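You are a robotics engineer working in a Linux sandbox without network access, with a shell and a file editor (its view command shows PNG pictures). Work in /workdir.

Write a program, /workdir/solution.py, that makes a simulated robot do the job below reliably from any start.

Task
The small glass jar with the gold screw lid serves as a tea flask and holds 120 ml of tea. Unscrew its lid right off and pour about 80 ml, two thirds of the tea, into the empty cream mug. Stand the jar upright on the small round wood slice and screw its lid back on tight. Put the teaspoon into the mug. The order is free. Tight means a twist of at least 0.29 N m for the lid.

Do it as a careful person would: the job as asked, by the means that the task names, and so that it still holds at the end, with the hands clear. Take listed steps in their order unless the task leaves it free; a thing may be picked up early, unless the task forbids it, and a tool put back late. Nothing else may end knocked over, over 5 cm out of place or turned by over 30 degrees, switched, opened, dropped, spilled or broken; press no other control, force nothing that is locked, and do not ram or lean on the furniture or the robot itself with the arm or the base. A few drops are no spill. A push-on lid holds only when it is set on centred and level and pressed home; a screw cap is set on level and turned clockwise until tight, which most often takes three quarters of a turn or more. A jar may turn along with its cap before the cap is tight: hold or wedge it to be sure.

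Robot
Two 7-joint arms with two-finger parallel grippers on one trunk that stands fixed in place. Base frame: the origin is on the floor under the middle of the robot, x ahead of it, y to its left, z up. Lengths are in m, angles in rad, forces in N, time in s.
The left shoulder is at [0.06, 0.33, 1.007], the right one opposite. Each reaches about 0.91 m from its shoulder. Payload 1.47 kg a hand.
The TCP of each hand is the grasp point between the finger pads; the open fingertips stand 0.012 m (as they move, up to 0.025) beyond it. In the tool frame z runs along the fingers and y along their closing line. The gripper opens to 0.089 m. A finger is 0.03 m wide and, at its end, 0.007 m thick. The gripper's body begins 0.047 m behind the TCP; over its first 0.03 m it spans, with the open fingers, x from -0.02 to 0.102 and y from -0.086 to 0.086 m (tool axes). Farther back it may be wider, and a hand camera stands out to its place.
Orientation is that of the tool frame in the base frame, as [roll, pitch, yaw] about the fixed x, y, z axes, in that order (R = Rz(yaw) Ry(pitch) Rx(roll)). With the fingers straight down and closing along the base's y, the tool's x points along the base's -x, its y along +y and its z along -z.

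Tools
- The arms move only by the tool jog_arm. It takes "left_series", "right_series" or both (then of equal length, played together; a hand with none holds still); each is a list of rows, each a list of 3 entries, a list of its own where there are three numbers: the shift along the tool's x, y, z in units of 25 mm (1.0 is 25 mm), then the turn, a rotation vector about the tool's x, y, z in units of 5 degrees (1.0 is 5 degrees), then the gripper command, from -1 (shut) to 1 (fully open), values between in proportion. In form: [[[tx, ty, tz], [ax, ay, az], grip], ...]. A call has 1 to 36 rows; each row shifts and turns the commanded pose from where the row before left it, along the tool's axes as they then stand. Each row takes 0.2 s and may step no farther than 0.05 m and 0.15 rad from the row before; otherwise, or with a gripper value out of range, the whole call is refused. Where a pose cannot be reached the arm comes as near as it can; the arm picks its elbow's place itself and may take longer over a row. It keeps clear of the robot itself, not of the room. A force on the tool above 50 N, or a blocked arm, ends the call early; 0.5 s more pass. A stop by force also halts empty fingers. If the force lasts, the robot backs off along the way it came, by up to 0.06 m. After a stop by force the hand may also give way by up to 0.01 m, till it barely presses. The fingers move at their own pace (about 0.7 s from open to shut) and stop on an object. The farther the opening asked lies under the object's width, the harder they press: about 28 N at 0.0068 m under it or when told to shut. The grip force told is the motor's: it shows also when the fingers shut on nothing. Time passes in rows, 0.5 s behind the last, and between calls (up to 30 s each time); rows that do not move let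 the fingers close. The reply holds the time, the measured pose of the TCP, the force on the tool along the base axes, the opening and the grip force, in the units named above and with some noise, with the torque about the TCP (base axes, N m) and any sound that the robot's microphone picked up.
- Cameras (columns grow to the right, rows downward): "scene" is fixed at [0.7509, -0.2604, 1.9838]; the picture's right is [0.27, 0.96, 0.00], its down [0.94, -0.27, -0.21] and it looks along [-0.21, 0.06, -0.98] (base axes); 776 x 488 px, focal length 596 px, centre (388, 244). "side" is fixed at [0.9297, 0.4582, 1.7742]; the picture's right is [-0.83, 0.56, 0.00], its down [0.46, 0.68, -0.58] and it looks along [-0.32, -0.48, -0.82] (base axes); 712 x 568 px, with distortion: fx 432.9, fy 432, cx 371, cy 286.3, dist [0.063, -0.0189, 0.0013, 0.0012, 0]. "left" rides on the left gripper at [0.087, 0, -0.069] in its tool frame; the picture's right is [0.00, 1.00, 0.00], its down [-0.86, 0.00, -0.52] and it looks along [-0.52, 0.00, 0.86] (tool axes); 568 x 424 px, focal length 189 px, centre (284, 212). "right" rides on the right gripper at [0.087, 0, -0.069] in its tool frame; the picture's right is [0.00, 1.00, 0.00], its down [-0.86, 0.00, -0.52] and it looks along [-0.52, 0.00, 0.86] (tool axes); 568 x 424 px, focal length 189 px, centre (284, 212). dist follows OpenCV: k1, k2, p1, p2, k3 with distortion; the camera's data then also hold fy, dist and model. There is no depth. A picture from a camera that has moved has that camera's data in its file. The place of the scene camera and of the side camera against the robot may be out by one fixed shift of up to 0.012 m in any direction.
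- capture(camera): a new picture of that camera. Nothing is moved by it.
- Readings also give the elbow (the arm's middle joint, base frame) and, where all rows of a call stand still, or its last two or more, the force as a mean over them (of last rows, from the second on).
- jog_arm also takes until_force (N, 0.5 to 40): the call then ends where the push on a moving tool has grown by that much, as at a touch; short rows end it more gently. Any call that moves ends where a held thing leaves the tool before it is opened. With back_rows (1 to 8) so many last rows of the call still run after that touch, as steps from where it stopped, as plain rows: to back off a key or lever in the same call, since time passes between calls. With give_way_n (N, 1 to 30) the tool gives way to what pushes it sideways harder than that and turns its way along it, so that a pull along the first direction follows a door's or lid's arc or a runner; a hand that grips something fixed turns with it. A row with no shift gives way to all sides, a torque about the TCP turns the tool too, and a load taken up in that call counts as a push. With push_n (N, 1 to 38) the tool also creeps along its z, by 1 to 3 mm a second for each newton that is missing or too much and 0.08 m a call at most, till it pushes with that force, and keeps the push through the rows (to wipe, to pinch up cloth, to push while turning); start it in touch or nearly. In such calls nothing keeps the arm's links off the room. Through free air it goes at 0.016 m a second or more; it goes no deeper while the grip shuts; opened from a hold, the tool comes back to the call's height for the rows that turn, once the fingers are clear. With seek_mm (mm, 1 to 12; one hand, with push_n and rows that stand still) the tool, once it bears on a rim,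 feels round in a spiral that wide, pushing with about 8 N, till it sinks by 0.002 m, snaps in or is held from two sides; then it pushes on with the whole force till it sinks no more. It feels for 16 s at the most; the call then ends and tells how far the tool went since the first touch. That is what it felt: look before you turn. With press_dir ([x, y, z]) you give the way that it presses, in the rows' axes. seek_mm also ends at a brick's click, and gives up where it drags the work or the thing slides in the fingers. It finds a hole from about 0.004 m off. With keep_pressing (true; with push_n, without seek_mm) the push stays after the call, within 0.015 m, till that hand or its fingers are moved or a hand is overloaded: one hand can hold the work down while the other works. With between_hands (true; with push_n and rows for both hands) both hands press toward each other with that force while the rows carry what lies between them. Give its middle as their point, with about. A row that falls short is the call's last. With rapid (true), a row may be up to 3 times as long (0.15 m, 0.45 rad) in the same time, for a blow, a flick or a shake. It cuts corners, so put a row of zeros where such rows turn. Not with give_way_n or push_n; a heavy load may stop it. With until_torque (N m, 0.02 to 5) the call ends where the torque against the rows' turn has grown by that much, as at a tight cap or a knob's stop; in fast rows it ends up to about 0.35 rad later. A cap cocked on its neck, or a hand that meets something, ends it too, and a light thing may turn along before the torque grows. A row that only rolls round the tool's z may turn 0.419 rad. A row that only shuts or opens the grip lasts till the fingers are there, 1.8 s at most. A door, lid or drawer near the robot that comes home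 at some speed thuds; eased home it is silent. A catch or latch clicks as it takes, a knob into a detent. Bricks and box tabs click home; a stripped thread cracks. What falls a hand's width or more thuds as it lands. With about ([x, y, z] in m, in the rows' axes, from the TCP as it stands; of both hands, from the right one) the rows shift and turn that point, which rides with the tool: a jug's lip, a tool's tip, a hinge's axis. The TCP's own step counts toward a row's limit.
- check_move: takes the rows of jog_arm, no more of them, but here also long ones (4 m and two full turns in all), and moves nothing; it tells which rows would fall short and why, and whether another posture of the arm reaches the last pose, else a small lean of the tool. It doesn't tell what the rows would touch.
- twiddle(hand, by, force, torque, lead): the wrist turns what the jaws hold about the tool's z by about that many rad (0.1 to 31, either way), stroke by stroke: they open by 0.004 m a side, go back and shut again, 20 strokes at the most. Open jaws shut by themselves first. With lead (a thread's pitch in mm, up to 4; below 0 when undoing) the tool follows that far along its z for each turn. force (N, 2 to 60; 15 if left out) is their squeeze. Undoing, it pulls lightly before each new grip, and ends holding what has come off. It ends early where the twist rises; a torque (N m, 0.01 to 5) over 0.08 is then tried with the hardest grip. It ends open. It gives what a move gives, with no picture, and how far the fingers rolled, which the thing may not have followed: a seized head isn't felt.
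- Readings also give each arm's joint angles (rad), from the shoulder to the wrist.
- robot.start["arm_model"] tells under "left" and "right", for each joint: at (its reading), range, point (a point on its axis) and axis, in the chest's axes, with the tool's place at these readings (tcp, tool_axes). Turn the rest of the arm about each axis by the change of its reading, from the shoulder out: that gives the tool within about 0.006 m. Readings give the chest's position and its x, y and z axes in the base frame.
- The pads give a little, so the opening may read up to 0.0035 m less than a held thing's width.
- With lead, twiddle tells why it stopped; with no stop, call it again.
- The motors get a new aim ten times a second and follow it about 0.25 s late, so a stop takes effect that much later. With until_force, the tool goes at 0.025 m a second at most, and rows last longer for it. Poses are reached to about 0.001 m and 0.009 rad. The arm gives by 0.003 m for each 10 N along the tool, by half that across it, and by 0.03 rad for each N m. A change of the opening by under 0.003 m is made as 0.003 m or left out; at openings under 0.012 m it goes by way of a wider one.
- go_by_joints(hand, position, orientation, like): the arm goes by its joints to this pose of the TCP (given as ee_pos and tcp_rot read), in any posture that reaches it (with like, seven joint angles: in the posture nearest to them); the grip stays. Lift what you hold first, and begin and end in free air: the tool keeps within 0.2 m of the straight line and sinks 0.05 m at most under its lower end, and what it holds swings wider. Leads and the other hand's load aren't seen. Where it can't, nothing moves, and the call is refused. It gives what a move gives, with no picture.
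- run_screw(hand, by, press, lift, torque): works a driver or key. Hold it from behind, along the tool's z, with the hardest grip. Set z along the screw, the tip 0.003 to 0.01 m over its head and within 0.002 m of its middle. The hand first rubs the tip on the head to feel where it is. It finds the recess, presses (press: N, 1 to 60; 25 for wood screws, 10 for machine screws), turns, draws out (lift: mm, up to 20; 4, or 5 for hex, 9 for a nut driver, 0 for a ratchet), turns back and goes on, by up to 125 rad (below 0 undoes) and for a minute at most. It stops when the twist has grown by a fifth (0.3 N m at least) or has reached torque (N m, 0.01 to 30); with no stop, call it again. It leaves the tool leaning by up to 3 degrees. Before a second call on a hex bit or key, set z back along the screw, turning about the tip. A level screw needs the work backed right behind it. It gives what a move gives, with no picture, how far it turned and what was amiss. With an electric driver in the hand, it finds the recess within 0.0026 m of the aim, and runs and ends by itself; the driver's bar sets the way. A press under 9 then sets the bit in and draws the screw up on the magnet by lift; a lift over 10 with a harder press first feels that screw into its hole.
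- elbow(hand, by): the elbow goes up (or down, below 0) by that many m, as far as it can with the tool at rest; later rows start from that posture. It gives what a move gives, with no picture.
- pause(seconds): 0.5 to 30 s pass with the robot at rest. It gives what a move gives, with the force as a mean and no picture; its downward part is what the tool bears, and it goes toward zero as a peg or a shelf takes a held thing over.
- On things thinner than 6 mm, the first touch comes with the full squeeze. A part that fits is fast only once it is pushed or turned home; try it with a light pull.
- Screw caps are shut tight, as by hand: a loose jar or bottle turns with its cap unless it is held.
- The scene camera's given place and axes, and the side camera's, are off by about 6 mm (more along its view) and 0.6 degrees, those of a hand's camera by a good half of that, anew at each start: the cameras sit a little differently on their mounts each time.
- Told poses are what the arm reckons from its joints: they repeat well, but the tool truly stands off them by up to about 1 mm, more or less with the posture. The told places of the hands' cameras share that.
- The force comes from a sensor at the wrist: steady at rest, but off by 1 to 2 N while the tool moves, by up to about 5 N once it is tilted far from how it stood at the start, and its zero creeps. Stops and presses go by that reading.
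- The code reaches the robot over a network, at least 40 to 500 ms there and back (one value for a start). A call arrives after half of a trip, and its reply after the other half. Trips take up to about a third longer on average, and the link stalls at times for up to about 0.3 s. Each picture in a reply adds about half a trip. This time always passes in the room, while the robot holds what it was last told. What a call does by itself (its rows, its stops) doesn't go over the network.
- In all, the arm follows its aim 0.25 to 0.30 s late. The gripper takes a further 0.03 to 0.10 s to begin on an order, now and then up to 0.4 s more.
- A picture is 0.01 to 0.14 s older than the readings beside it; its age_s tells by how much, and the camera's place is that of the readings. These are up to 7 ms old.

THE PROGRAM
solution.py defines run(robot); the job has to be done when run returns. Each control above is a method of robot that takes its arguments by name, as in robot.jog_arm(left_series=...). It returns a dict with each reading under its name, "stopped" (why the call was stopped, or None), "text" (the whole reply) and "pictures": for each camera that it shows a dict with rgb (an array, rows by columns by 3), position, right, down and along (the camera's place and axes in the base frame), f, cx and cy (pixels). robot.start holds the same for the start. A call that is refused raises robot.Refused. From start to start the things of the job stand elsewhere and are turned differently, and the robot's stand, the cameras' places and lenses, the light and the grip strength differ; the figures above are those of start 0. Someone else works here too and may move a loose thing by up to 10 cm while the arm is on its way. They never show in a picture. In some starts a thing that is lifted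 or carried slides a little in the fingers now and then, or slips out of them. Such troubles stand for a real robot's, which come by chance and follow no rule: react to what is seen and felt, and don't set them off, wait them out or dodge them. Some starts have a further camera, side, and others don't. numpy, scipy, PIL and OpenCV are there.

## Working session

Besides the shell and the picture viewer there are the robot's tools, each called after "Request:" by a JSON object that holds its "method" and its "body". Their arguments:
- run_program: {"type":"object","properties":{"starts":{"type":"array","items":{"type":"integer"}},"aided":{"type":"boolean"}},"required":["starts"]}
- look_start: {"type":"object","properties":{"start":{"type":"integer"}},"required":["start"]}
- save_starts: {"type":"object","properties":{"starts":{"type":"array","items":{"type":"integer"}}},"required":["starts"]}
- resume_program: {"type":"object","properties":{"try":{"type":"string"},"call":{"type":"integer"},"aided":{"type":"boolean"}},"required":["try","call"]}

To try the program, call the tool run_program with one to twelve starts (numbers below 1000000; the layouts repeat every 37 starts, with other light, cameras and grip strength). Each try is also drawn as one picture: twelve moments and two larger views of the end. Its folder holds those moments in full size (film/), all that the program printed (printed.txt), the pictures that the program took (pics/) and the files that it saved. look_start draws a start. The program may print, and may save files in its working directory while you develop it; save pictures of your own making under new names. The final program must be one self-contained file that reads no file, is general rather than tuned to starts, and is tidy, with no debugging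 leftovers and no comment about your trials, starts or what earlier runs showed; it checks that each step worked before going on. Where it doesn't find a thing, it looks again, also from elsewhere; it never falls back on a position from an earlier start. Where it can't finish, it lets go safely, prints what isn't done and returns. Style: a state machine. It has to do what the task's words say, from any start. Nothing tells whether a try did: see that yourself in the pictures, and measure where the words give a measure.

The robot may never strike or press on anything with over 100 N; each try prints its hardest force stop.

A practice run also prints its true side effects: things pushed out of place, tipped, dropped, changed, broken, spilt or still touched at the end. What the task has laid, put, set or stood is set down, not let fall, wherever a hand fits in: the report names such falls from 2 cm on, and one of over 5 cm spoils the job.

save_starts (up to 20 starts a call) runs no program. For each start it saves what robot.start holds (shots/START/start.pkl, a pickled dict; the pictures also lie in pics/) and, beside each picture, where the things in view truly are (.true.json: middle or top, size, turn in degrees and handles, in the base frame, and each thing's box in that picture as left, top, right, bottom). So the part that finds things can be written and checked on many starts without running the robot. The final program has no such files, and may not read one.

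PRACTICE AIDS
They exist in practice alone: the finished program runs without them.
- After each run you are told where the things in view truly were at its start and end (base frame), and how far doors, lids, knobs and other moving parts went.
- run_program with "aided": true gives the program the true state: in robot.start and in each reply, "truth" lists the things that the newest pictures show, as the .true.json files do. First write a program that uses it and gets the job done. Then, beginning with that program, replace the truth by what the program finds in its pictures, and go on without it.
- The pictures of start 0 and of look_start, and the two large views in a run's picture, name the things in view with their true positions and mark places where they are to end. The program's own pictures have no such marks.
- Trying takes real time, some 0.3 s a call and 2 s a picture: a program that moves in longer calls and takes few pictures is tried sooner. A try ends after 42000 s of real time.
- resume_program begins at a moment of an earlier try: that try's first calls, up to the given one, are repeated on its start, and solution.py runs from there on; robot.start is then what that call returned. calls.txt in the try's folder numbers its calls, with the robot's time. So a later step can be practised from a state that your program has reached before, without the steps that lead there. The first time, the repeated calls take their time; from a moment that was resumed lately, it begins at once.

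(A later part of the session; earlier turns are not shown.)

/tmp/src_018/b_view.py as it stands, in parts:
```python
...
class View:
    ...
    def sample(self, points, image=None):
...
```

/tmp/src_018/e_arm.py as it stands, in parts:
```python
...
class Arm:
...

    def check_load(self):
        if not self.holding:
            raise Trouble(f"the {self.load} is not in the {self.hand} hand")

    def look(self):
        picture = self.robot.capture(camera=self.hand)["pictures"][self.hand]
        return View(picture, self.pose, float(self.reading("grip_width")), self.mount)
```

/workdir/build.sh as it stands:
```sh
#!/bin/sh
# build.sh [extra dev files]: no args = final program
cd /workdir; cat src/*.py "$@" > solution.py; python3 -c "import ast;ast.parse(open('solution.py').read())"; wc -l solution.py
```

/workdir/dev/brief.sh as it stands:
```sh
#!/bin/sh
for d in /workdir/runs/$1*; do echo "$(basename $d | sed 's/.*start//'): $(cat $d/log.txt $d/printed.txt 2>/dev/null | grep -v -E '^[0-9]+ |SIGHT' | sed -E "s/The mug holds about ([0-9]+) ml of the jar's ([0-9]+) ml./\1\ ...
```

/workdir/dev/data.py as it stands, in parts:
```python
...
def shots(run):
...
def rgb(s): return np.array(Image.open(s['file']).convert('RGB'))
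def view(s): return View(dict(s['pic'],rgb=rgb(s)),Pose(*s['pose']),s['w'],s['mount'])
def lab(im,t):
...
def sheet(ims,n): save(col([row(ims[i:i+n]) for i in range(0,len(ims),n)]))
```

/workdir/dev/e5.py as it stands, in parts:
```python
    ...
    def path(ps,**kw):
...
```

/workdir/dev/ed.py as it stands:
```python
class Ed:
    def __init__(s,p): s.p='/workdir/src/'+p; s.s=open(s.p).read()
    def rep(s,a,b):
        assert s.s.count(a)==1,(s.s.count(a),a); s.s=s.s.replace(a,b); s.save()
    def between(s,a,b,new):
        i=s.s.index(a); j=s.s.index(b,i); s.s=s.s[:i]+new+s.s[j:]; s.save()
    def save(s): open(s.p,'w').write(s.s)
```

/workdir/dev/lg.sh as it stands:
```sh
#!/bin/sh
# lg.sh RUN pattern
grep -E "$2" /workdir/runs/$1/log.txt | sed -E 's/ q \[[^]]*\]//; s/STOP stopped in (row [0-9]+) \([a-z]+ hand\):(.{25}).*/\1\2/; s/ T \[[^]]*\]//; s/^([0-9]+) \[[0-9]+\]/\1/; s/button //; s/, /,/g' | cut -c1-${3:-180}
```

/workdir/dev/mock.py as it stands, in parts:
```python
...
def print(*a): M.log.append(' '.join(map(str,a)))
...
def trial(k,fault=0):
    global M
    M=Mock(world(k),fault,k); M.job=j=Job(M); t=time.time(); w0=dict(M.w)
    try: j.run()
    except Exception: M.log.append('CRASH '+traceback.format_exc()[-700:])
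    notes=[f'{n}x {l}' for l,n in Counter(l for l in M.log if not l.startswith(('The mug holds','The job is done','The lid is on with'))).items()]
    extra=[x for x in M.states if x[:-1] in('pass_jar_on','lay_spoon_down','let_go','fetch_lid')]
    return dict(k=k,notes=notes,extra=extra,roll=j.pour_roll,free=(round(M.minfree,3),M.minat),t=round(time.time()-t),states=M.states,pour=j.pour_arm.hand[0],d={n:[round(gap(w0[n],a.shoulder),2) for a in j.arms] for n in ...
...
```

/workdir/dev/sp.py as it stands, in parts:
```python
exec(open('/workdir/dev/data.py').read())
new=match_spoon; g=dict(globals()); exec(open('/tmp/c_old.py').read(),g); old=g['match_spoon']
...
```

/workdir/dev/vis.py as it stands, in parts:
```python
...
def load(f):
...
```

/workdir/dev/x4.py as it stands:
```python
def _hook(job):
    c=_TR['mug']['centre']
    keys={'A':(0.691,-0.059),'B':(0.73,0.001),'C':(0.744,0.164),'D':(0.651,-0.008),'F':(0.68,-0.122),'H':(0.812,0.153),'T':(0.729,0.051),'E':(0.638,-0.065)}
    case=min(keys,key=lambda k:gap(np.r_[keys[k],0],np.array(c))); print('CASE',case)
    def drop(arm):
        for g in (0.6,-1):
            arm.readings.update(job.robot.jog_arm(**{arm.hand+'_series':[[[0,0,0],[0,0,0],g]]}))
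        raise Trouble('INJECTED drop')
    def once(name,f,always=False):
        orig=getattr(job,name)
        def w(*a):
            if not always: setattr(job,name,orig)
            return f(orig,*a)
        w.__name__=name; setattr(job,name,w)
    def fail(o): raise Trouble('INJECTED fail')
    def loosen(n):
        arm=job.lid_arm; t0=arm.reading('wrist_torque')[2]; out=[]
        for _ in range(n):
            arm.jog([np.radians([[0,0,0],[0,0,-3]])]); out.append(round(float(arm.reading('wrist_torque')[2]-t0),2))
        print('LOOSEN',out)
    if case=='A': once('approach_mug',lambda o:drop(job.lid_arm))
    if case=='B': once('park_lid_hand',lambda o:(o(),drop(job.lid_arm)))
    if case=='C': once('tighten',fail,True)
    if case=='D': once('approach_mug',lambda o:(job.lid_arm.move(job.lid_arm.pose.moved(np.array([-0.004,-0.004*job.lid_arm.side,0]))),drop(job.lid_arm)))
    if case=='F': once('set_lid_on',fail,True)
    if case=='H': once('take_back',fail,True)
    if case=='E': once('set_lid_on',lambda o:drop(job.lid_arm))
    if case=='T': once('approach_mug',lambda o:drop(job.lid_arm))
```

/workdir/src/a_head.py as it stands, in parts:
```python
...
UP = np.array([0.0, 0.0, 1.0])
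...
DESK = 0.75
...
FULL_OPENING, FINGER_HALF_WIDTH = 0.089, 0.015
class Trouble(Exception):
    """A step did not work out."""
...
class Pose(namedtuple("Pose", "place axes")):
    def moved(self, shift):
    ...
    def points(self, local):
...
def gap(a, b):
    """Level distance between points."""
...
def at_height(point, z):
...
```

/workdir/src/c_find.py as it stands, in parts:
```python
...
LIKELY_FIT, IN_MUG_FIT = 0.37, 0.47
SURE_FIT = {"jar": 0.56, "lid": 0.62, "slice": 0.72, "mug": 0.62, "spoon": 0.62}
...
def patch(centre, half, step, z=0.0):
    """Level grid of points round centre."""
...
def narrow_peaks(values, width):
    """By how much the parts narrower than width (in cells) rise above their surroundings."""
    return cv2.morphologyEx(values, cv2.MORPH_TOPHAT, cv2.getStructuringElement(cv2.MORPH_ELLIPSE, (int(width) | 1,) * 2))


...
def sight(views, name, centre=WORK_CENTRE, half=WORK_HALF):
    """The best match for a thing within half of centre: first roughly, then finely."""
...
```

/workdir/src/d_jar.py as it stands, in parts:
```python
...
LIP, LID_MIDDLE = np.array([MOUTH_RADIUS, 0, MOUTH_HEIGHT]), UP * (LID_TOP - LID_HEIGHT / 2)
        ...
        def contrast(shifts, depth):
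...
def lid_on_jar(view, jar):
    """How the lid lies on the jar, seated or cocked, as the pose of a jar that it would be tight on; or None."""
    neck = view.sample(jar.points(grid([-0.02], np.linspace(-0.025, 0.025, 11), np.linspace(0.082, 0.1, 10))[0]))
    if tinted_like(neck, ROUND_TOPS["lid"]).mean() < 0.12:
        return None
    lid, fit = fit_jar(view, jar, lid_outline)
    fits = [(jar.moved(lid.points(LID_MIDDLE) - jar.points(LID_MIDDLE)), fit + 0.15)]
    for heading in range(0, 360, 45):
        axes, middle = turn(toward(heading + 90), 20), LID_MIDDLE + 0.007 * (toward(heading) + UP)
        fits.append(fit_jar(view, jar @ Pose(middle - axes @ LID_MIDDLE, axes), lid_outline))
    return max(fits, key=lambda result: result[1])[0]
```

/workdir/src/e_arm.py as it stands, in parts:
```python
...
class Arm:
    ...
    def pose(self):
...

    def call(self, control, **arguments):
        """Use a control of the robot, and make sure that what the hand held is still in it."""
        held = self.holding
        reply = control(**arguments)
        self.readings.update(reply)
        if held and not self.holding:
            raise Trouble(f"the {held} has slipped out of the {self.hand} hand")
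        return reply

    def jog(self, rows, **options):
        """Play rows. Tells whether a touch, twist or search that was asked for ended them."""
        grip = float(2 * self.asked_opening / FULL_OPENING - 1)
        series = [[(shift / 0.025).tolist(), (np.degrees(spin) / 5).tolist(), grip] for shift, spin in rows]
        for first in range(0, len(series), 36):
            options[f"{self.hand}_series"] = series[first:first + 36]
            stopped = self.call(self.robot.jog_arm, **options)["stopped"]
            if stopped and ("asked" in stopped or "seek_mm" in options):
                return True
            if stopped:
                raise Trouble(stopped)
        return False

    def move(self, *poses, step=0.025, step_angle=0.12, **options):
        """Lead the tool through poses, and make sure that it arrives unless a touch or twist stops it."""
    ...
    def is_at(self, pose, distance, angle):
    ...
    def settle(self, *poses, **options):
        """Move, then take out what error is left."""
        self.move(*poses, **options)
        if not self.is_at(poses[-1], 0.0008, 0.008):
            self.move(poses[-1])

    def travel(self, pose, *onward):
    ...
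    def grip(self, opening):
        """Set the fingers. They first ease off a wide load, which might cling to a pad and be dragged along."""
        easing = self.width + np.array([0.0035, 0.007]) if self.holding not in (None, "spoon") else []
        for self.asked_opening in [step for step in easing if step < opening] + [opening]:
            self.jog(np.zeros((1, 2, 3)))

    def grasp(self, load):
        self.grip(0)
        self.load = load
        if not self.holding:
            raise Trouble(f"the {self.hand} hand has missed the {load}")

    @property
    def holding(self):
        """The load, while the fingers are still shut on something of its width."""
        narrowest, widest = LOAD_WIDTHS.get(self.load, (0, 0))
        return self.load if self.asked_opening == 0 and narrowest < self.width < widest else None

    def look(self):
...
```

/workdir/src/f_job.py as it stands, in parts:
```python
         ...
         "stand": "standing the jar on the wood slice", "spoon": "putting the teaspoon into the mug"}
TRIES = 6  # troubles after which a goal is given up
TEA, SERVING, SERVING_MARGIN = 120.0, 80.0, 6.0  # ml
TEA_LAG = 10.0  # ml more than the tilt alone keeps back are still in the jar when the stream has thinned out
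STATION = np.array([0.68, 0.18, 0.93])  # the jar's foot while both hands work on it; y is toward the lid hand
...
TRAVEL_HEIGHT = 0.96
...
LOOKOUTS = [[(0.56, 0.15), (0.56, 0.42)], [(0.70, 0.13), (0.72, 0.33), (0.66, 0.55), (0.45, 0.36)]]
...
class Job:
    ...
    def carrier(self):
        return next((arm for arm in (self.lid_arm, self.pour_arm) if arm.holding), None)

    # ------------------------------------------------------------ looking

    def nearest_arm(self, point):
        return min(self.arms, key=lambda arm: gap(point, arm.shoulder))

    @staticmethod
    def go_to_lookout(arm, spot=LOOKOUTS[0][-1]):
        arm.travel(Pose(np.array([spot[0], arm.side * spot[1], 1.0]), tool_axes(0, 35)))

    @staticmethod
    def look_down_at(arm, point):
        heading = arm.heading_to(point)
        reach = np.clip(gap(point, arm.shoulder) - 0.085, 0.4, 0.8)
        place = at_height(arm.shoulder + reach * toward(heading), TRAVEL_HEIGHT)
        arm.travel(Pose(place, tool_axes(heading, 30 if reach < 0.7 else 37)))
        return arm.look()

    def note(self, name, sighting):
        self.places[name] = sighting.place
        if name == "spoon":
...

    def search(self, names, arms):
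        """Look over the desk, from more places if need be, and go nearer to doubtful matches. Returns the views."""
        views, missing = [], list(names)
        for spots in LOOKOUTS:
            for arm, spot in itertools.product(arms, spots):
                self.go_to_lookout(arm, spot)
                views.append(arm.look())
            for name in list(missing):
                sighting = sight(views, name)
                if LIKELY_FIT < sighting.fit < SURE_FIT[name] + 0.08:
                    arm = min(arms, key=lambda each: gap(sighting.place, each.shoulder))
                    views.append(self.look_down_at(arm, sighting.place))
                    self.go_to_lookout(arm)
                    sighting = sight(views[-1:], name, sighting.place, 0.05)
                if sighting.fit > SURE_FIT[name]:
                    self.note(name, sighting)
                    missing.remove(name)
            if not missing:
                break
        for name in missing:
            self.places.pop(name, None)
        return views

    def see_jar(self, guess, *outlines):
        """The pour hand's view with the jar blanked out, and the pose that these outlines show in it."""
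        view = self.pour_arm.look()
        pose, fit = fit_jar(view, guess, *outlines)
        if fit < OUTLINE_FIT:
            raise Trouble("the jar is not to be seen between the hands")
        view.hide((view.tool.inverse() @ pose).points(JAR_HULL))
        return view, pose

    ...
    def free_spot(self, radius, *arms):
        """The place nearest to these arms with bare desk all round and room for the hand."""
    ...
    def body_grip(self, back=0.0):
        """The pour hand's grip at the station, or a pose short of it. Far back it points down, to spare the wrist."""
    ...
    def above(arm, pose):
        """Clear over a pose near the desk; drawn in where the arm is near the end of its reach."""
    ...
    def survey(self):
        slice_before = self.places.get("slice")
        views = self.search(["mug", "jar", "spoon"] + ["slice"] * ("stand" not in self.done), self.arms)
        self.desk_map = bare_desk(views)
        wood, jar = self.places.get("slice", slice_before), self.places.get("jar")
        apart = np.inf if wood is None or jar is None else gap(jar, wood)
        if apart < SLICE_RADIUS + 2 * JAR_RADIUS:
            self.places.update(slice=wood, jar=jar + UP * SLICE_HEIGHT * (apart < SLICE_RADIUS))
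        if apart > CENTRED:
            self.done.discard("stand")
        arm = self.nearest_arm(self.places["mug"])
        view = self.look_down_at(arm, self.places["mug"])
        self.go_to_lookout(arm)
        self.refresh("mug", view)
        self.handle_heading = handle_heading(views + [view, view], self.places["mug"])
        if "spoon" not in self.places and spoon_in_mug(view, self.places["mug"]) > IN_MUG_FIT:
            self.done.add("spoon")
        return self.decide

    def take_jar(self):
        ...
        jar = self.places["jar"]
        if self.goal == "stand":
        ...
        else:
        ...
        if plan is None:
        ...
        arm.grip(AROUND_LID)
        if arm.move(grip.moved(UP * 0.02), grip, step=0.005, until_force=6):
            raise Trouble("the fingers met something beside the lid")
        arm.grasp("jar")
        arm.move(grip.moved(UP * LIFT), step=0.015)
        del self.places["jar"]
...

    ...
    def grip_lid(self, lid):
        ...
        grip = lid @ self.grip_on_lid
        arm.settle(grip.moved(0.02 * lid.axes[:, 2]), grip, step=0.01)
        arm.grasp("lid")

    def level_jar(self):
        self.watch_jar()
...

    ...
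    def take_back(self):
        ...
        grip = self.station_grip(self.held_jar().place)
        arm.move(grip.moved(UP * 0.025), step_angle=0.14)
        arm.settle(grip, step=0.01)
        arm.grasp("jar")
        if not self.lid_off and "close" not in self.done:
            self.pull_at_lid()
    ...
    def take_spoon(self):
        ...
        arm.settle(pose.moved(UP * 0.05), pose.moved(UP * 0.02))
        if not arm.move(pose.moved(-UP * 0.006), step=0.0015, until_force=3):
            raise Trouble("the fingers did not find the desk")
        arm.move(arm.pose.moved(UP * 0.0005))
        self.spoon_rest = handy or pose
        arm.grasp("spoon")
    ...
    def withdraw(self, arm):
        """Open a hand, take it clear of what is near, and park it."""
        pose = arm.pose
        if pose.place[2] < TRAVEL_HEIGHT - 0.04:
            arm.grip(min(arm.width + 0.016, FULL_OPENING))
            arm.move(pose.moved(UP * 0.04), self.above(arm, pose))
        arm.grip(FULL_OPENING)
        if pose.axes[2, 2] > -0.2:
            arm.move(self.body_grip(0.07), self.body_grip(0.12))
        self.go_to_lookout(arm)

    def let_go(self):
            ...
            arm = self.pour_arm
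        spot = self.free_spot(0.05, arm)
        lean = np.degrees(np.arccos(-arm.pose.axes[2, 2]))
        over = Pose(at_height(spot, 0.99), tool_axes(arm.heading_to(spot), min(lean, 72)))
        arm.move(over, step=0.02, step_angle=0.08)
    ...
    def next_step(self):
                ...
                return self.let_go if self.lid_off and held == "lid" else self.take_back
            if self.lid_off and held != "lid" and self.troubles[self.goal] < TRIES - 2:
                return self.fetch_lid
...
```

```bash
cd /workdir && dev/lg.sh 025_start8 'let_go' 170 | tail -11; echo; dev/lg.sh 025_start30 'fetch_lid|approach_mug' 190 | head -16;  cat > /tmp/h.py <<'EOF'
exec(open('/workdir/dev/data.py').read())
s=[s for s in shots('025_start19') if s['n']==267][0]; v=view(s)
a=lab(v.sample(patch([0.648,0.163],0.21,0.00099,DESK+0.009),rgb(s))[::-1,::-1].copy(),'267')[:424]
S=[s for s in shots('025_start30') if s['state']=='fetch_lid' and s['hand']=='left'][:2]
sheet([a]+[rgb(s) for s in S],3)
EOF
python3 /tmp/h.py
```

```text
90 181.4 let_go jog r 15  [0.6786,-0.1819,1.0549] [-3.141,-0.004,0.239] F [-0.3,-0.3,-0.1] w 0.0883 0.0 
91 184.2 let_go jog r 10  [0.6796,-0.4201,1.0605] [-3.14,-0.006,0.238] F [-0.1,0.0,-0.2] w 0.0883 0.0 
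92 190.2 let_go jog l 26  [0.6795,0.3302,0.9877] [3.126,-1.262,0.019] F [-0.1,0.3,-1.7] w 0.0672 27.2 
93 198.3 let_go jog l 36 {'until_force': 4} [0.6785,0.3299,0.8097] [3.14,-1.252,-0.002] F [0.6,0.2,-1.5] w 0.0672 27.1 
94 200.7 let_go jog l 12 {'until_force': 4} [0.6777,0.3295,0.7841] [-3.136,-1.256,-0.011] F [0.5,-0.2,-0.5] w 0.0672 27.6 row 8 the force on the tool ch
95 202.2 let_go jog l 1  [0.6776,0.3294,0.7841] [-3.124,-1.249,-0.022] F [-0.4,0.1,0.0] w 0.0707 0.0 
96 203.9 let_go jog l 1  [0.6775,0.3294,0.7842] [-3.124,-1.25,-0.021] F [-0.6,0.1,0.1] w 0.0749 0.0 
97 205.1 let_go jog l 1  [0.6777,0.3306,0.7843] [-3.122,-1.249,-0.022] F [-0.5,0.1,0.5] w 0.0835 0.0 
98 207.3 let_go jog l 7  [0.6765,0.329,0.9391] [-3.133,-1.255,-0.014] F [0.1,0.0,-1.8] w 0.0835 0.1 
99 208.5 let_go jog l 1  [0.6775,0.3291,0.9388] [-3.132,-1.257,-0.012] F [0.2,0.2,-1.1] w 0.0888 0.0 
100 210.9 let_go go_ l 0  [0.5599,0.4202,1.0001] [3.14,-0.614,0.002] F [0.3,-0.2,0.0] w 0.0888 0.1  heard: crash,thud,thud

Trouble in approach_mug: INJECTED drop
53 100.8 fetch_lid jog r 1  [0.6765,-0.1758,1.0621] [3.141,0.005,2.938] F [0.1,0.0,-0.2] w 0.0888 0.1 
54 103.7 fetch_lid jog r 10  [0.6798,-0.4193,1.0599] [3.14,0.005,2.939] F [0.0,0.2,-0.2] w 0.0888 0.1 
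55 104.8 fetch_lid jog l 1  [0.6806,-0.1809,0.9563] [0.014,-1.471,2.437] F [0.2,-0.9,0.3] w 0.0672 28.1 
56 LOOK fetch_lid left jar [0.681,-0.181,0.973] t0 y-96.0 lid [0.659,-0.153,0.996] t77 y-138.0 teaspoon [0.757,0.418,0.757] t0 y71.0
   SIGHT gold fetch_lid 1 fit 0.40 d [-18.0,11.0,-14.1] [-16.5,-2.5] err [1.4,15.2,-11.2]
   SIGHT gold fetch_lid 1 fit 0.24 d [-2.3,1.7,-15.8] [-10.3,1.4] err [-6.1,6.3,-5.0]
   SIGHT gold fetch_lid 1 fit 0.18 d [11.8,12.8,-11.9] [3.7,1.5] err [2.7,2.8,-5.5]
   SIGHT gold fetch_lid 1 fit 0.19 d [-4.5,13.7,-10.2] [-2.6,-0.7] err [-0.8,5.1,-3.7]
   SIGHT gold fetch_lid 1 fit 0.36 d [-15.3,14.4,-16.1] [-3.7,-11.5] err [4.3,12.5,-12.0]
   SIGHT gold fetch_lid 1 fit 0.56 d [-26.6,7.6,-14.1] [-7.7,-14.5] err [2.4,19.7,-8.6]
   SIGHT gold fetch_lid 1 fit 0.53 d [-27.4,6.4,-17.8] [-10.6,-4.2] err [1.8,22.1,-8.2]
   SIGHT gold fetch_lid 1 fit 0.20 d [-13.6,-6.4,-17.7] [3.7,-0.8] err [-8.6,16.3,-7.9]
   SIGHT gold fetch_lid 1 fit 0.21 d [0.0,0.9,-18.5] [-7.1,8.9] err [-1.4,7.2,-8.3]
57 112.7 fetch_lid jog r 24  [0.6594,-0.1569,1.0457] [3.142,0.002,0.283] F [-0.1,0.0,-0.3] w 0.0888 0.1 
58 115.0 fetch_lid jog r 7  [0.6554,-0.1516,1.022] [2.866,-0.475,0.407] F [2.3,5.1,10.7] w 0.0888 0.3 
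```

View /tmp/m.png

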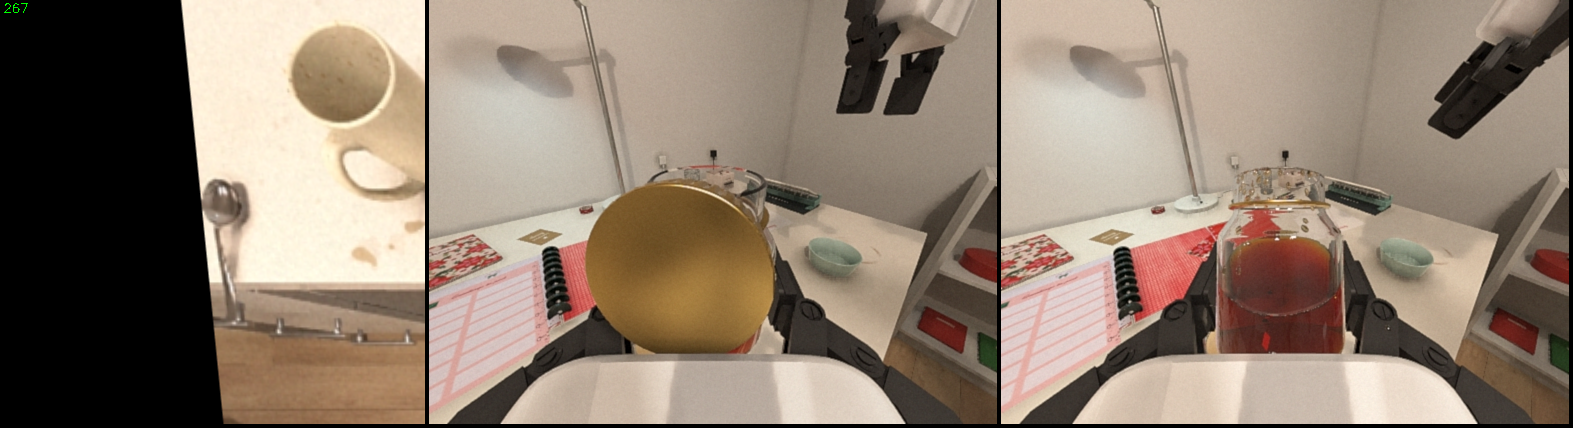

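```bash
cd /workdir && cat > /tmp/e.py <<'EOF'
import sys; sys.path.insert(0,'dev')
from ed import Ed
e=Ed('d_jar.py')
e.rep('''    return max(fits, key=lambda result: result[1])[0]
''','''    lid = max(fits, key=lambda result: result[1])[0]
    return lid if np.linalg.norm(lid.points(LID_MIDDLE) - jar.points(LID_MIDDLE)) < 0.018 else None
''')
e=Ed('f_job.py')
e.rep('TRIES = 6','TRIES = 8')
e.rep('''        arm.settle(grip.moved(0.02 * lid.axes[:, 2]), grip, step=0.01)
        arm.grasp("lid")
''','''        arm.settle(grip.moved(0.02 * lid.axes[:, 2]), step=0.01)
        self.close_on_lid(arm, grip, "lid")
''')
e.rep('''    def level_jar(self):''','''    @staticmethod
    def close_on_lid(arm, grip, load):
        if arm.move(grip, step=0.005, until_force=6):
            raise Trouble("the fingers met something beside the lid")
        arm.grasp(load)

    def level_jar(self):''')
e.rep('''        if arm.move(grip.moved(UP * 0.02), grip, step=0.005, until_force=6):
            raise Trouble("the fingers met something beside the lid")
        arm.grasp("jar")
''','''        arm.settle(grip.moved(UP * 0.02))
        self.close_on_lid(arm, grip, "jar")
''')
e.rep('''        arm.move(grip.moved(UP * 0.025), step_angle=0.14)
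        arm.settle(grip, step=0.01)
        arm.grasp("jar")
''','''        arm.settle(grip.moved(UP * 0.025), step_angle=0.14)
        self.close_on_lid(arm, grip, "jar")
''')
e.between('        pose = arm.pose\n        if pose.place[2] < TRAVEL_HEIGHT - 0.04','        self.go_to_lookout(arm)\n\n    def let_go','''        pose = arm.pose
        arm.grip(min(arm.width + 0.02, FULL_OPENING))
        if pose.place[2] < TRAVEL_HEIGHT - 0.04:
            out = pose.moved(-0.06 * pose.axes[:, 2])
            arm.move(out, self.above(arm, out), step=0.015)
        elif pose.axes[2, 2] > -0.2:
            arm.move(self.body_grip(0.07), self.body_grip(0.12))
        arm.grip(FULL_OPENING)
''')
e.rep('spot = self.free_spot(0.05, arm)','spot = self.free_spot(0.042, arm)')
e.rep('min(lean, 72)','min(lean, 84)')
e.rep('self.troubles[self.goal] < TRIES - 2','self.troubles[self.goal] < TRIES // 2')
e.rep('''        views = self.search(["mug", "jar", "spoon"] + ["slice"] * ("stand" not in self.done), self.arms)
''','''        names = ["mug", "spoon"] + ["jar"] * (not self.lid_off) + ["slice"] * ("stand" not in self.done)
        views = self.search(names, self.arms)
''')
e.between('    def search(self','    def see_jar','''    def pick_out(self, name, views, arms):
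        """A sure sighting or None. Doubtful matches, near the last known place or anywhere, get a closer look."""
        candidates = [sight(views, name)]
        if name in self.places:
            candidates += [sight(views, name, at_height(self.places[name], DESK), 0.12)]
        for sighting in candidates:
            if LIKELY_FIT < sighting.fit < SURE_FIT[name] + 0.08:
                arm = min(arms, key=lambda each: gap(sighting.place, each.shoulder))
                views.append(self.look_down_at(arm, sighting.place))
                self.go_to_lookout(arm)
                sighting = sight(views[-1:], name, sighting.place, 0.05)
            if sighting.fit > SURE_FIT[name]:
                return sighting
        return None

    def search(self, names, arms):
        """Look over the desk, from more places if need be, and note where things are. Returns the views."""
        views, missing = [], list(names)
        for spots in LOOKOUTS:
            for arm, spot in itertools.product(arms, spots):
                self.go_to_lookout(arm, spot)
                views.append(arm.look())
            for name in list(missing):
                sighting = self.pick_out(name, views, arms)
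                if sighting:
                    self.note(name, sighting)
                    missing.remove(name)
            if not missing:
                break
        for name in missing:
            self.places.pop(name, None)
        return views

''')
EOF
python3 /tmp/e.py; grep -n "def look_down_at" -A8 src/f_job.py
```

```text
53:    def look_down_at(arm, point):
54-        heading = arm.heading_to(point)
55-        reach = np.clip(gap(point, arm.shoulder) - 0.085, 0.4, 0.8)
56-        place = at_height(arm.shoulder + reach * toward(heading), TRAVEL_HEIGHT)
57-        arm.travel(Pose(place, tool_axes(heading, 30 if reach < 0.7 else 37)))
58-        return arm.look()
59-
60-    def note(self, name, sighting):
61-        self.places[name] = sighting.place
```

```bash
cd /workdir && cat > /tmp/e.py <<'EOF'
import sys; sys.path.insert(0,'dev')
from ed import Ed
e=Ed('e_arm.py')
e.rep('''        """Move, then take out what error is left."""
        self.move(*poses, **options)
        if not self.is_at(poses[-1], 0.0008, 0.008):
            self.move(poses[-1])
''','''        """Like move, but also takes out what error is left."""
        touched = self.move(*poses, **options)
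        if not touched and not self.is_at(poses[-1], 0.0008, 0.008):
            self.move(poses[-1])
        return touched
''')
e=Ed('f_job.py')
e.rep('if arm.move(grip, step=0.005, until_force=6)','if arm.settle(grip, step=0.005, until_force=6)')
e.rep('''        arm.settle(grip.moved(0.02 * lid.axes[:, 2]), step=0.01)''','''        arm.move(grip.moved(0.02 * lid.axes[:, 2]), step=0.01)''')
e.rep('''        arm.settle(grip.moved(UP * 0.02))
        self.close''','''        arm.move(grip.moved(UP * 0.02))
        self.close''')
e.rep('arm.settle(grip.moved(UP * 0.025), step_angle=0.14)','arm.move(grip.moved(UP * 0.025), step_angle=0.14)')
e.rep('''        if not arm.move(pose.moved(-UP * 0.006), step=0.0015, until_force=3):
            raise Trouble("the fingers did not find the desk")
        arm.move(arm.pose.moved(UP * 0.0005))
''','''        on_desk = arm.move(pose.moved(-UP * 0.006), step=0.0015, until_force=3)
        arm.move(arm.pose.moved(UP * 0.0005) if on_desk else pose)
''')
e=Ed('c_find.py')
e.rep('''    return cv2.morphologyEx(values, cv2.MORPH_TOPHAT, cv2.getStructuringElement(cv2.MORPH_ELLIPSE, (int(width) | 1,) * 2))
''','''    disc = cv2.getStructuringElement(cv2.MORPH_ELLIPSE, (int(width) | 1,) * 2)
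    return cv2.morphologyEx(values, cv2.MORPH_TOPHAT, disc)
''')
EOF
python3 /tmp/e.py; ./build.sh; awk 'length>120{print FILENAME":"FNR": "$0}' src/*.py; cat > dev/lint.py <<'EOF'
import ast,re,collections
s=open('/workdir/solution.py').read(); t=ast.parse(s)
c=collections.Counter(re.findall(r'[A-Za-z_]\w*',s))
names=set()
for n in ast.walk(t):
    if isinstance(n,(ast.FunctionDef,ast.ClassDef)): names.add(n.name)
    if isinstance(n,ast.Name) and isinstance(n.ctx,ast.Store): names.add(n.id)
    if isinstance(n,ast.Attribute) and isinstance(n.ctx,ast.Store): names.add(n.attr)
print('once:',[n for n in names if c[n]<2])
for f in ast.walk(t):
    if isinstance(f,ast.FunctionDef):
        st={n.id for n in ast.walk(f) if isinstance(n,ast.Name) and isinstance(n.ctx,ast.Store)}|{a.arg for a in f.args.args}
        ld={n.id for n in ast.walk(f) if isinstance(n,ast.Name) and isinstance(n.ctx,ast.Load)}
        u=st-ld-{'_','self'}
        if u: print(f.name,'unused',u)
EOF
python3 dev/lint.py; timeout 500 python3 dev/mock.py 0 37 | cut -c1-150 | grep -E "Trouble|CRASH|Not done"; sed -i "s/    if case=='A'.*//; s/    if case=='B'.*//; s/    if case=='C'.*//; s/    if case=='T'.*//" dev/x4.py; ./build.sh dev/wrap.py dev/x4.py
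```

```text
1442 solution.py
src/d_jar.py:120:         change[:3] = maximise(lambda shifts, _: contrast(shifts[:, None], 0.0012).sum(1), [0] * 3, [0.016] * 3, 17, 1)[0]
once: ['__missing__', '__matmul__']
1532 solution.py
```

```bash
cd /workdir && cat > /tmp/e.py <<'EOF'
import sys; sys.path.insert(0,'dev')
from ed import Ed
e=Ed('d_jar.py')
e.rep('''contrast(shifts[:, None], 0.0012).sum(1), [0] * 3, [0.016] * 3, 17, 1)[0]''','''contrast(shifts[:, None], 0.0012).sum(1),
                              [0] * 3, [0.016] * 3, 17, 1)[0]''')
EOF
python3 /tmp/e.py; sed -i "s/; print('CASE',case)/\n    if gap(np.r_[keys[case],0],np.array(c))>0.003: return\n    print('CASE',case)/" dev/x4.py; ./build.sh dev/wrap.py dev/x4.py
```

```text
1535 solution.py
```

Request:
{"method": "run_program", "body": {"starts": [8,30,94,95,97,98], "aided": true}}

```text
start 8: the program ran to its end; ended at 374 s after 185 calls; force stops 0; side effects: none; picture: runs/026_start8/film.png
truly, at the start (base frame, m): button jar middle [0.729, -0.244, 0.794], turned -17.0 degrees; mug middle [0.812, 0.153, 0.797], turned -148.0 degrees; birch slice middle [0.776, -0.043, 0.754], turned 49.0 degrees; teaspoon middle [0.779, 0.413, 0.757], turned 70.0 degrees; lid middle [0.729, -0.244, 0.834], turned -17.0 degrees
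truly, at the end (base frame, m): button jar middle [0.665, 0.331, 0.794], turned 45.0 degrees; mug middle [0.812, 0.153, 0.797], turned -148.0 degrees; birch slice middle [0.776, -0.043, 0.754], turned 49.0 degrees; teaspoon middle [0.846, 0.158, 0.82], turned 168.0 degrees; lid middle [0.665, 0.331, 0.834], turned 77.0 degrees; bead dish middle [0.755, -0.408, 0.77], turned -90.0 degrees; plywood plaque middle [0.88, 0.61, 0.752], turned -87.0 degrees
truly, parts that move: planner back cover turns from 0 (shut) to 190 (open) degrees: 184.8 at the start, 184.8 to 184.8 on the way, 184.8 at the end

start 30: the program ran to its end; ended at 641 s after 317 calls; force stops 0; side effects: button jar tipped; button jar/cap on the floor; spilled 33 ml or g; button jar/cap was dropped, not set down; something was spilt; picture: runs/026_start30/film.png
truly, at the start (base frame, m): button jar middle [0.659, -0.271, 0.794], turned -130.0 degrees; mug middle [0.651, -0.008, 0.797], turned 117.0 degrees; birch slice middle [0.798, -0.174, 0.754], turned 80.0 degrees; teaspoon middle [0.757, 0.418, 0.757], turned 71.0 degrees; lid middle [0.659, -0.271, 0.834], turned -130.0 degrees
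truly, at the end (base frame, m): button jar middle [0.632, 0.351, 0.783], turned -87.0 degrees; mug middle [0.651, -0.008, 0.797], turned 117.0 degrees; birch slice middle [0.798, -0.174, 0.754], turned 80.0 degrees; teaspoon middle [0.675, -0.035, 0.819], turned 148.0 degrees; bead dish middle [0.705, -0.543, 0.77], turned -90.0 degrees; plywood plaque middle [0.83, 0.61, 0.752], turned -87.0 degrees
truly, parts that move: planner back cover turns from 0 (shut) to 190 (open) degrees: 184.8 at the start, 184.8 to 184.8 on the way, 184.8 at the end; planner front cover turns from -2 (shut) to 190 (open) degrees: 184.8 at the start, 184.8 to 184.8 on the way, 184.8 at the end

start 94: the program ran to its end; ended at 248 s after 137 calls; force stops 0; side effects: none; picture: runs/026_start94/film.png
truly, at the start (base frame, m): button jar middle [0.659, -0.412, 0.794], turned -11.0 degrees; mug middle [0.649, -0.046, 0.797], turned 28.0 degrees; birch slice middle [0.806, 0.016, 0.754], turned -118.0 degrees; teaspoon middle [0.624, 0.195, 0.757], turned 126.0 degrees; lid middle [0.659, -0.412, 0.834], turned -11.0 degrees
truly, at the end (base frame, m): button jar middle [0.807, 0.017, 0.802], turned -8.0 degrees; mug middle [0.649, -0.046, 0.797], turned 28.0 degrees; birch slice middle [0.806, 0.016, 0.754], turned -119.0 degrees; teaspoon middle [0.647, -0.064, 0.819], turned 146.0 degrees; bead dish middle [0.659, -0.56, 0.77], turned -90.0 degrees; plywood plaque middle [0.83, 0.51, 0.752], turned -87.0 degrees; plywood gift tag middle [0.826, 0.615, 0.752], turned -109.0 degrees
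truly, parts that move: planner back cover turns from 0 (shut) to 190 (open) degrees: 184.8 at the start, 184.8 to 184.8 on the way, 184.8 at the end; planner front cover turns from -2 (shut) to 190 (open) degrees: 184.8 at the start, 184.8 to 184.8 on the way, 184.8 at the end

start 95: the program ran to its end; ended at 287 s after 145 calls; force stops 0; side effects: none; picture: runs/026_start95/film.png
truly, at the start (base frame, m): button jar middle [0.78, -0.324, 0.794], turned 148.0 degrees; mug middle [0.806, -0.039, 0.797], turned 92.0 degrees; birch slice middle [0.616, -0.395, 0.754], turned 50.0 degrees; teaspoon middle [0.66, 0.3, 0.757], turned -150.0 degrees
truly, at the end (base frame, m): button jar middle [0.615, -0.398, 0.802], turned 149.0 degrees; mug middle [0.806, -0.039, 0.797], turned 92.0 degrees; birch slice middle [0.616, -0.395, 0.754], turned 50.0 degrees; teaspoon middle [0.824, -0.065, 0.819], turned 152.0 degrees; lid middle [0.615, -0.398, 0.842], turned -168.0 degrees; bead dish middle [0.705, -0.588, 0.77], turned -90.0 degrees; plywood plaque middle [0.83, 0.56, 0.752], turned -87.0 degrees; plywood gift tag middle [0.826, 0.665, 0.752], turned -109.0 degrees
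truly, parts that move: planner back cover turns from 0 (shut) to 190 (open) degrees: 184.8 at the start, 184.8 to 184.8 on the way, 184.8 at the end; planner front cover turns from -2 (shut) to 190 (open) degrees: 184.8 at the start, 184.8 to 184.8 on the way, 184.8 at the end; top right pedestal drawer slides from 0 (shut) to 393 (open) mm: 0 at the start, 0 to 0 on the way, 0 at the end

start 97: the program ran to its end; ended at 256 s after 140 calls; force stops 0; side effects: none; picture: runs/026_start97/film.png
truly, at the start (base frame, m): button jar middle [0.618, 0.021, 0.794], turned -105.0 degrees; mug middle [0.675, 0.171, 0.797], turned -15.0 degrees; birch slice middle [0.782, 0.053, 0.754], turned 43.0 degrees; teaspoon middle [0.595, 0.459, 0.757], turned -91.0 degrees; lid middle [0.618, 0.021, 0.834], turned -105.0 degrees
truly, at the end (base frame, m): button jar middle [0.785, 0.055, 0.802], turned -136.0 degrees; mug middle [0.675, 0.171, 0.797], turned -15.0 degrees; birch slice middle [0.782, 0.053, 0.754], turned 43.0 degrees; teaspoon middle [0.675, 0.171, 0.818], turned 164.0 degrees; bead dish middle [0.705, -0.409, 0.77], turned -90.0 degrees; plywood plaque middle [0.83, 0.61, 0.752], turned -87.0 degrees
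truly, parts that move: planner front cover turns from -2 (shut) to 190 (open) degrees: 184.8 at the start, 184.8 to 184.8 on the way, 184.8 at the end; planner back cover turns from 0 (shut) to 190 (open) degrees: 184.8 at the start, 184.8 to 184.8 on the way, 184.8 at the end

start 98: the program ran to its end; ended at 234 s after 137 calls; force stops 0; side effects: none; picture: runs/026_start98/film.png
truly, at the start (base frame, m): button jar middle [0.7, -0.238, 0.794], turned -70.0 degrees; mug middle [0.805, -0.02, 0.797], turned -106.0 degrees; birch slice middle [0.681, -0.118, 0.754], turned 153.0 degrees; teaspoon middle [0.787, 0.216, 0.757], turned -160.0 degrees
truly, at the end (base frame, m): button jar middle [0.682, -0.119, 0.802], turned -84.0 degrees; mug middle [0.805, -0.02, 0.797], turned -106.0 degrees; birch slice middle [0.681, -0.118, 0.754], turned 153.0 degrees; teaspoon middle [0.828, -0.012, 0.82], turned 153.0 degrees; bead dish middle [0.768, -0.56, 0.77], turned -90.0 degrees; lid middle [0.682, -0.119, 0.842], turned -41.0 degrees; plywood plaque middle [0.83, 0.51, 0.752], turned -87.0 degrees; plywood gift tag middle [0.826, 0.615, 0.752], turned -109.0 degrees
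truly, parts that move: planner front cover turns from -2 (shut) to 190 (open) degrees: 184.8 at the start, 184.8 to 184.8 on the way, 184.8 at the end; planner back cover turns from 0 (shut) to 190 (open) degrees: 184.8 at the start, 184.8 to 184.8 on the way, 184.8 at the end
```

```bash
cd /workdir; dev/brief.sh 026
```

```text
30: CASE D|approach_mug: INJECTED drop|3x fetch_lid: the lid has not been found|83/120ml|fetch_lid: the lid has not been found|fetch_lid: the lid is not where it was|2x fetch_lid: the lid has not been found|take_back: the right hand has missed the jar|take_back: the jar is not to be seen between the hands|take_back: the right hand has missed the jar|take_back: the jar is not to be seen between the hands|3x take_back: the right hand has missed the jar|take_back: the fingers met something beside the lid|let_go: the left hand fell short|let_go: stopped in row 2 (left hand): the arm was blocked (hand on the other arm); the commanded pose is now the measured one|Not done: screwing the lid back on tight; standing the jar on the wood slice.| fetch_lid let_go 
8: CASE H|take_jar: the jar has slipped out of the right hand|83/121ml|0.53Nm|8x take_back: INJECTED fail|take_spoon: the spoon has slipped out of the left hand|Not done: standing the jar on the wood slice.| let_go 
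94: 79/117ml|0.54Nm|DONE| 
95: 84/122ml|0.54Nm|DONE| 
97: 85/121ml|0.52Nm|DONE| 
98: 85/119ml|0.51Nm|DONE| 
```

```bash
cd /workdir && dev/lg.sh 026_start30 'take_back' 150 | sed -E 's/ teaspoon.*//' | head -22
```

```text
206 424.5 take_back jog l 1  [0.7119,0.33,0.9535] [3.119,-1.234,0.026] F [-0.7,-0.6,0.2] w 0.0672 27.3 
207 430.6 take_back jog l 26  [0.6878,-0.1872,0.951] [-3.14,-1.236,-0.684] F [-0.8,-0.9,0.7] w 0.0672 26.9 
208 432.7 take_back jog l 6  [0.6801,-0.1807,0.955] [0.024,-1.468,2.431] F [-0.6,-0.9,0.7] w 0.0672 27.1 
209 433.8 take_back jog r 1  [0.4499,-0.3599,1.0001] [3.14,-0.611,-0.004] F [0.0,1.0,0.0] w 0.0888 0.1 
210 435.3 take_back jog r 3  [0.45,-0.3603,1.0536] [3.14,-0.611,-0.004] F [0.4,1.4,0.1] w 0.0888 0.1 
211 439.0 take_back jog r 13  [0.6789,-0.1781,1.053] [-3.141,0.003,0.248] F [0.1,-0.2,0.0] w 0.0888 0.0 
212 LOOK take_back left jar [0.681,-0.181,0.973] t1 y-95.0 lid [0.661,-0.151,0.996] t78 y-141.0
   SIGHT gold take_back 2 fit 0.49 d [0.8,-0.1,-0.2] [0.5,-0.4] err [-0.6,0.9,0.5]
213 441.3 take_back jog l 1  [0.6803,-0.1805,0.9543] [0.082,-1.459,2.375] F [-0.5,-0.7,0.6] w 0.0672 27.1 
214 443.5 take_back jog r 6  [0.6775,-0.1832,1.0559] [3.14,-0.347,0.981] F [-0.1,1.4,0.6] w 0.0888 0.1 
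215 445.6 take_back jog r 6 {'until_force': 6} [0.6785,-0.1832,1.0309] [3.14,-0.347,0.991] F [-0.3,0.7,0.5] w 0.0888 0.0 
216 447.5 take_back jog r 1  [0.6795,-0.1858,1.04] [3.135,-0.358,0.986] F [-3.6,-2.3,12.5] w 0.0 22.4 
Trouble in take_back: the right hand has missed the jar
217 448.8 take_back jog l 1  [0.6808,-0.1788,0.9444] [0.23,-1.473,2.236] F [4.6,3.0,-10.4] w 0.0659 24.5 
218 450.4 take_back jog r 1  [0.6783,-0.1837,1.0294] [3.138,-0.349,0.991] F [-0.5,0.8,0.4] w 0.0888 0.0 
219 451.6 take_back jog r 1  [0.6789,-0.183,1.0436] [3.138,-0.349,0.991] F [-0.1,0.9,0.1] w 0.0888 0.0 
220 454.1 take_back jog r 8  [0.6815,-0.1786,1.0424] [-3.136,-0.002,0.238] F [-0.1,0.2,0.4] w 0.0888 0.0 
221 LOOK take_back left jar [0.683,-0.187,0.981] t28 y-89.0 lid [0.668,-0.156,0.998] t57 y-139.0
   SIGHT gold take_back 2 fit 0.19 d [8.3,-1.6,3.7] [8.7,-0.1] err [-4.0,1.0,10.4]
Trouble in take_back: the jar is not to be seen between the hands
222 456.5 take_back jog l 1  [0.6796,-0.1809,0.9548] [0.105,-1.453,2.344] F [-0.7,-1.0,-0.6] w 0.0655 23.2 
223 457.6 take_back jog r 1  [0.6815,-0.1784,1.0423] [-3.136,0.0,0.241] F [-0.1,0.2,0.4] w 0.0888 0.0 
```

```bash
cd /workdir && cat > /tmp/e.py <<'EOF'
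import sys; sys.path.insert(0,'dev')
from ed import Ed
e=Ed('e_arm.py')
e.between('    def call(self','    def jog(self','''    def check_load(self):
        if self.load and not self.holding:
            lost, self.load = self.load, None
            raise Trouble(f"the {lost} has slipped out of the {self.hand} hand")

    def call(self, control, **arguments):
        """Use a control of the robot, making sure before and after that the hand still has its load."""
        self.check_load()
        reply = control(**arguments)
        self.readings.update(reply)
        self.check_load()
        return reply

''')
e.rep('''        for self.asked_opening in [step for step in easing if step < opening] + [opening]:
''','''        self.load = None
        for self.asked_opening in [*easing, opening]:
''')
e.rep('''        if not self.holding:
            raise Trouble(f"the {self.hand} hand has missed''','''        if not self.holding:
            self.load = None
            raise Trouble(f"the {self.hand} hand has missed''')
e.rep('self.load if self.asked_opening == 0 and narrowest','self.load if narrowest')
e=Ed('f_job.py'); e.rep('TEA_LAG = 10.0','TEA_LAG = 8.5')
EOF
python3 /tmp/e.py; ./build.sh; awk 'length>120' solution.py; python3 dev/lint.py; python3 -c "
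import pickle,glob
print({tuple(round(x,2) for x in pickle.load(open(f,'rb'))['chest position']) for f in glob.glob('shots/*/start.pkl')})"; timeout 280 python3 dev/mock.py 0 37 | cut -c1-150 | grep -E "Trouble|CRASH|Not done"; timeout 280 python3 dev/mock.py 0 50 0.02 | cut -c1-500; grep -n "#" solution.py | grep -v -- "-----"
```

```text
1449 solution.py
once: ['__missing__', '__matmul__']
{(-0.0, 0.0, 1.01)}
2 ['1x Not done: putting the teaspoon into the mug.']
13 ['1x DROPPED spoon', '1x Not done: putting the teaspoon into the mug.']
20 ['1x Not done: putting the teaspoon into the mug.']
49 ['1x DROPPED spoon', '1x Not done: putting the teaspoon into the mug.']
17:# Sizes in m. The heights of a thing count from its foot.
25:SPOON_TIP = np.array([0.07, 0, 0.011])  # from the desk under its middle, x toward the bowl
532:# The jar held by its lid is "jar"; held by its body it is "glass".
697:TRIES = 8  # troubles after which a goal is given up
698:TEA, SERVING, SERVING_MARGIN = 120.0, 80.0, 6.0  # ml
699:TEA_LAG = 8.5  # ml more than the tilt alone keeps back are still in the jar when the stream has thinned out
700:STATION = np.array([0.68, 0.18, 0.93])  # the jar's foot while both hands work on it; y is toward the lid hand
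702:LIFT = 0.14  # carries the jar over the mug
704:STROKE = 155  # degrees that the lid hand can roll either way
705:SNUG_TWIST, TIGHT_TWIST, FULL_TWIST = 0.15, 0.35, 0.47  # N m
706:CENTRED = 0.012  # how far the jar may be off the middle of what is under it
707:AROUND_LID, AROUND_SPOON = 0.076, 0.022  # openings
```

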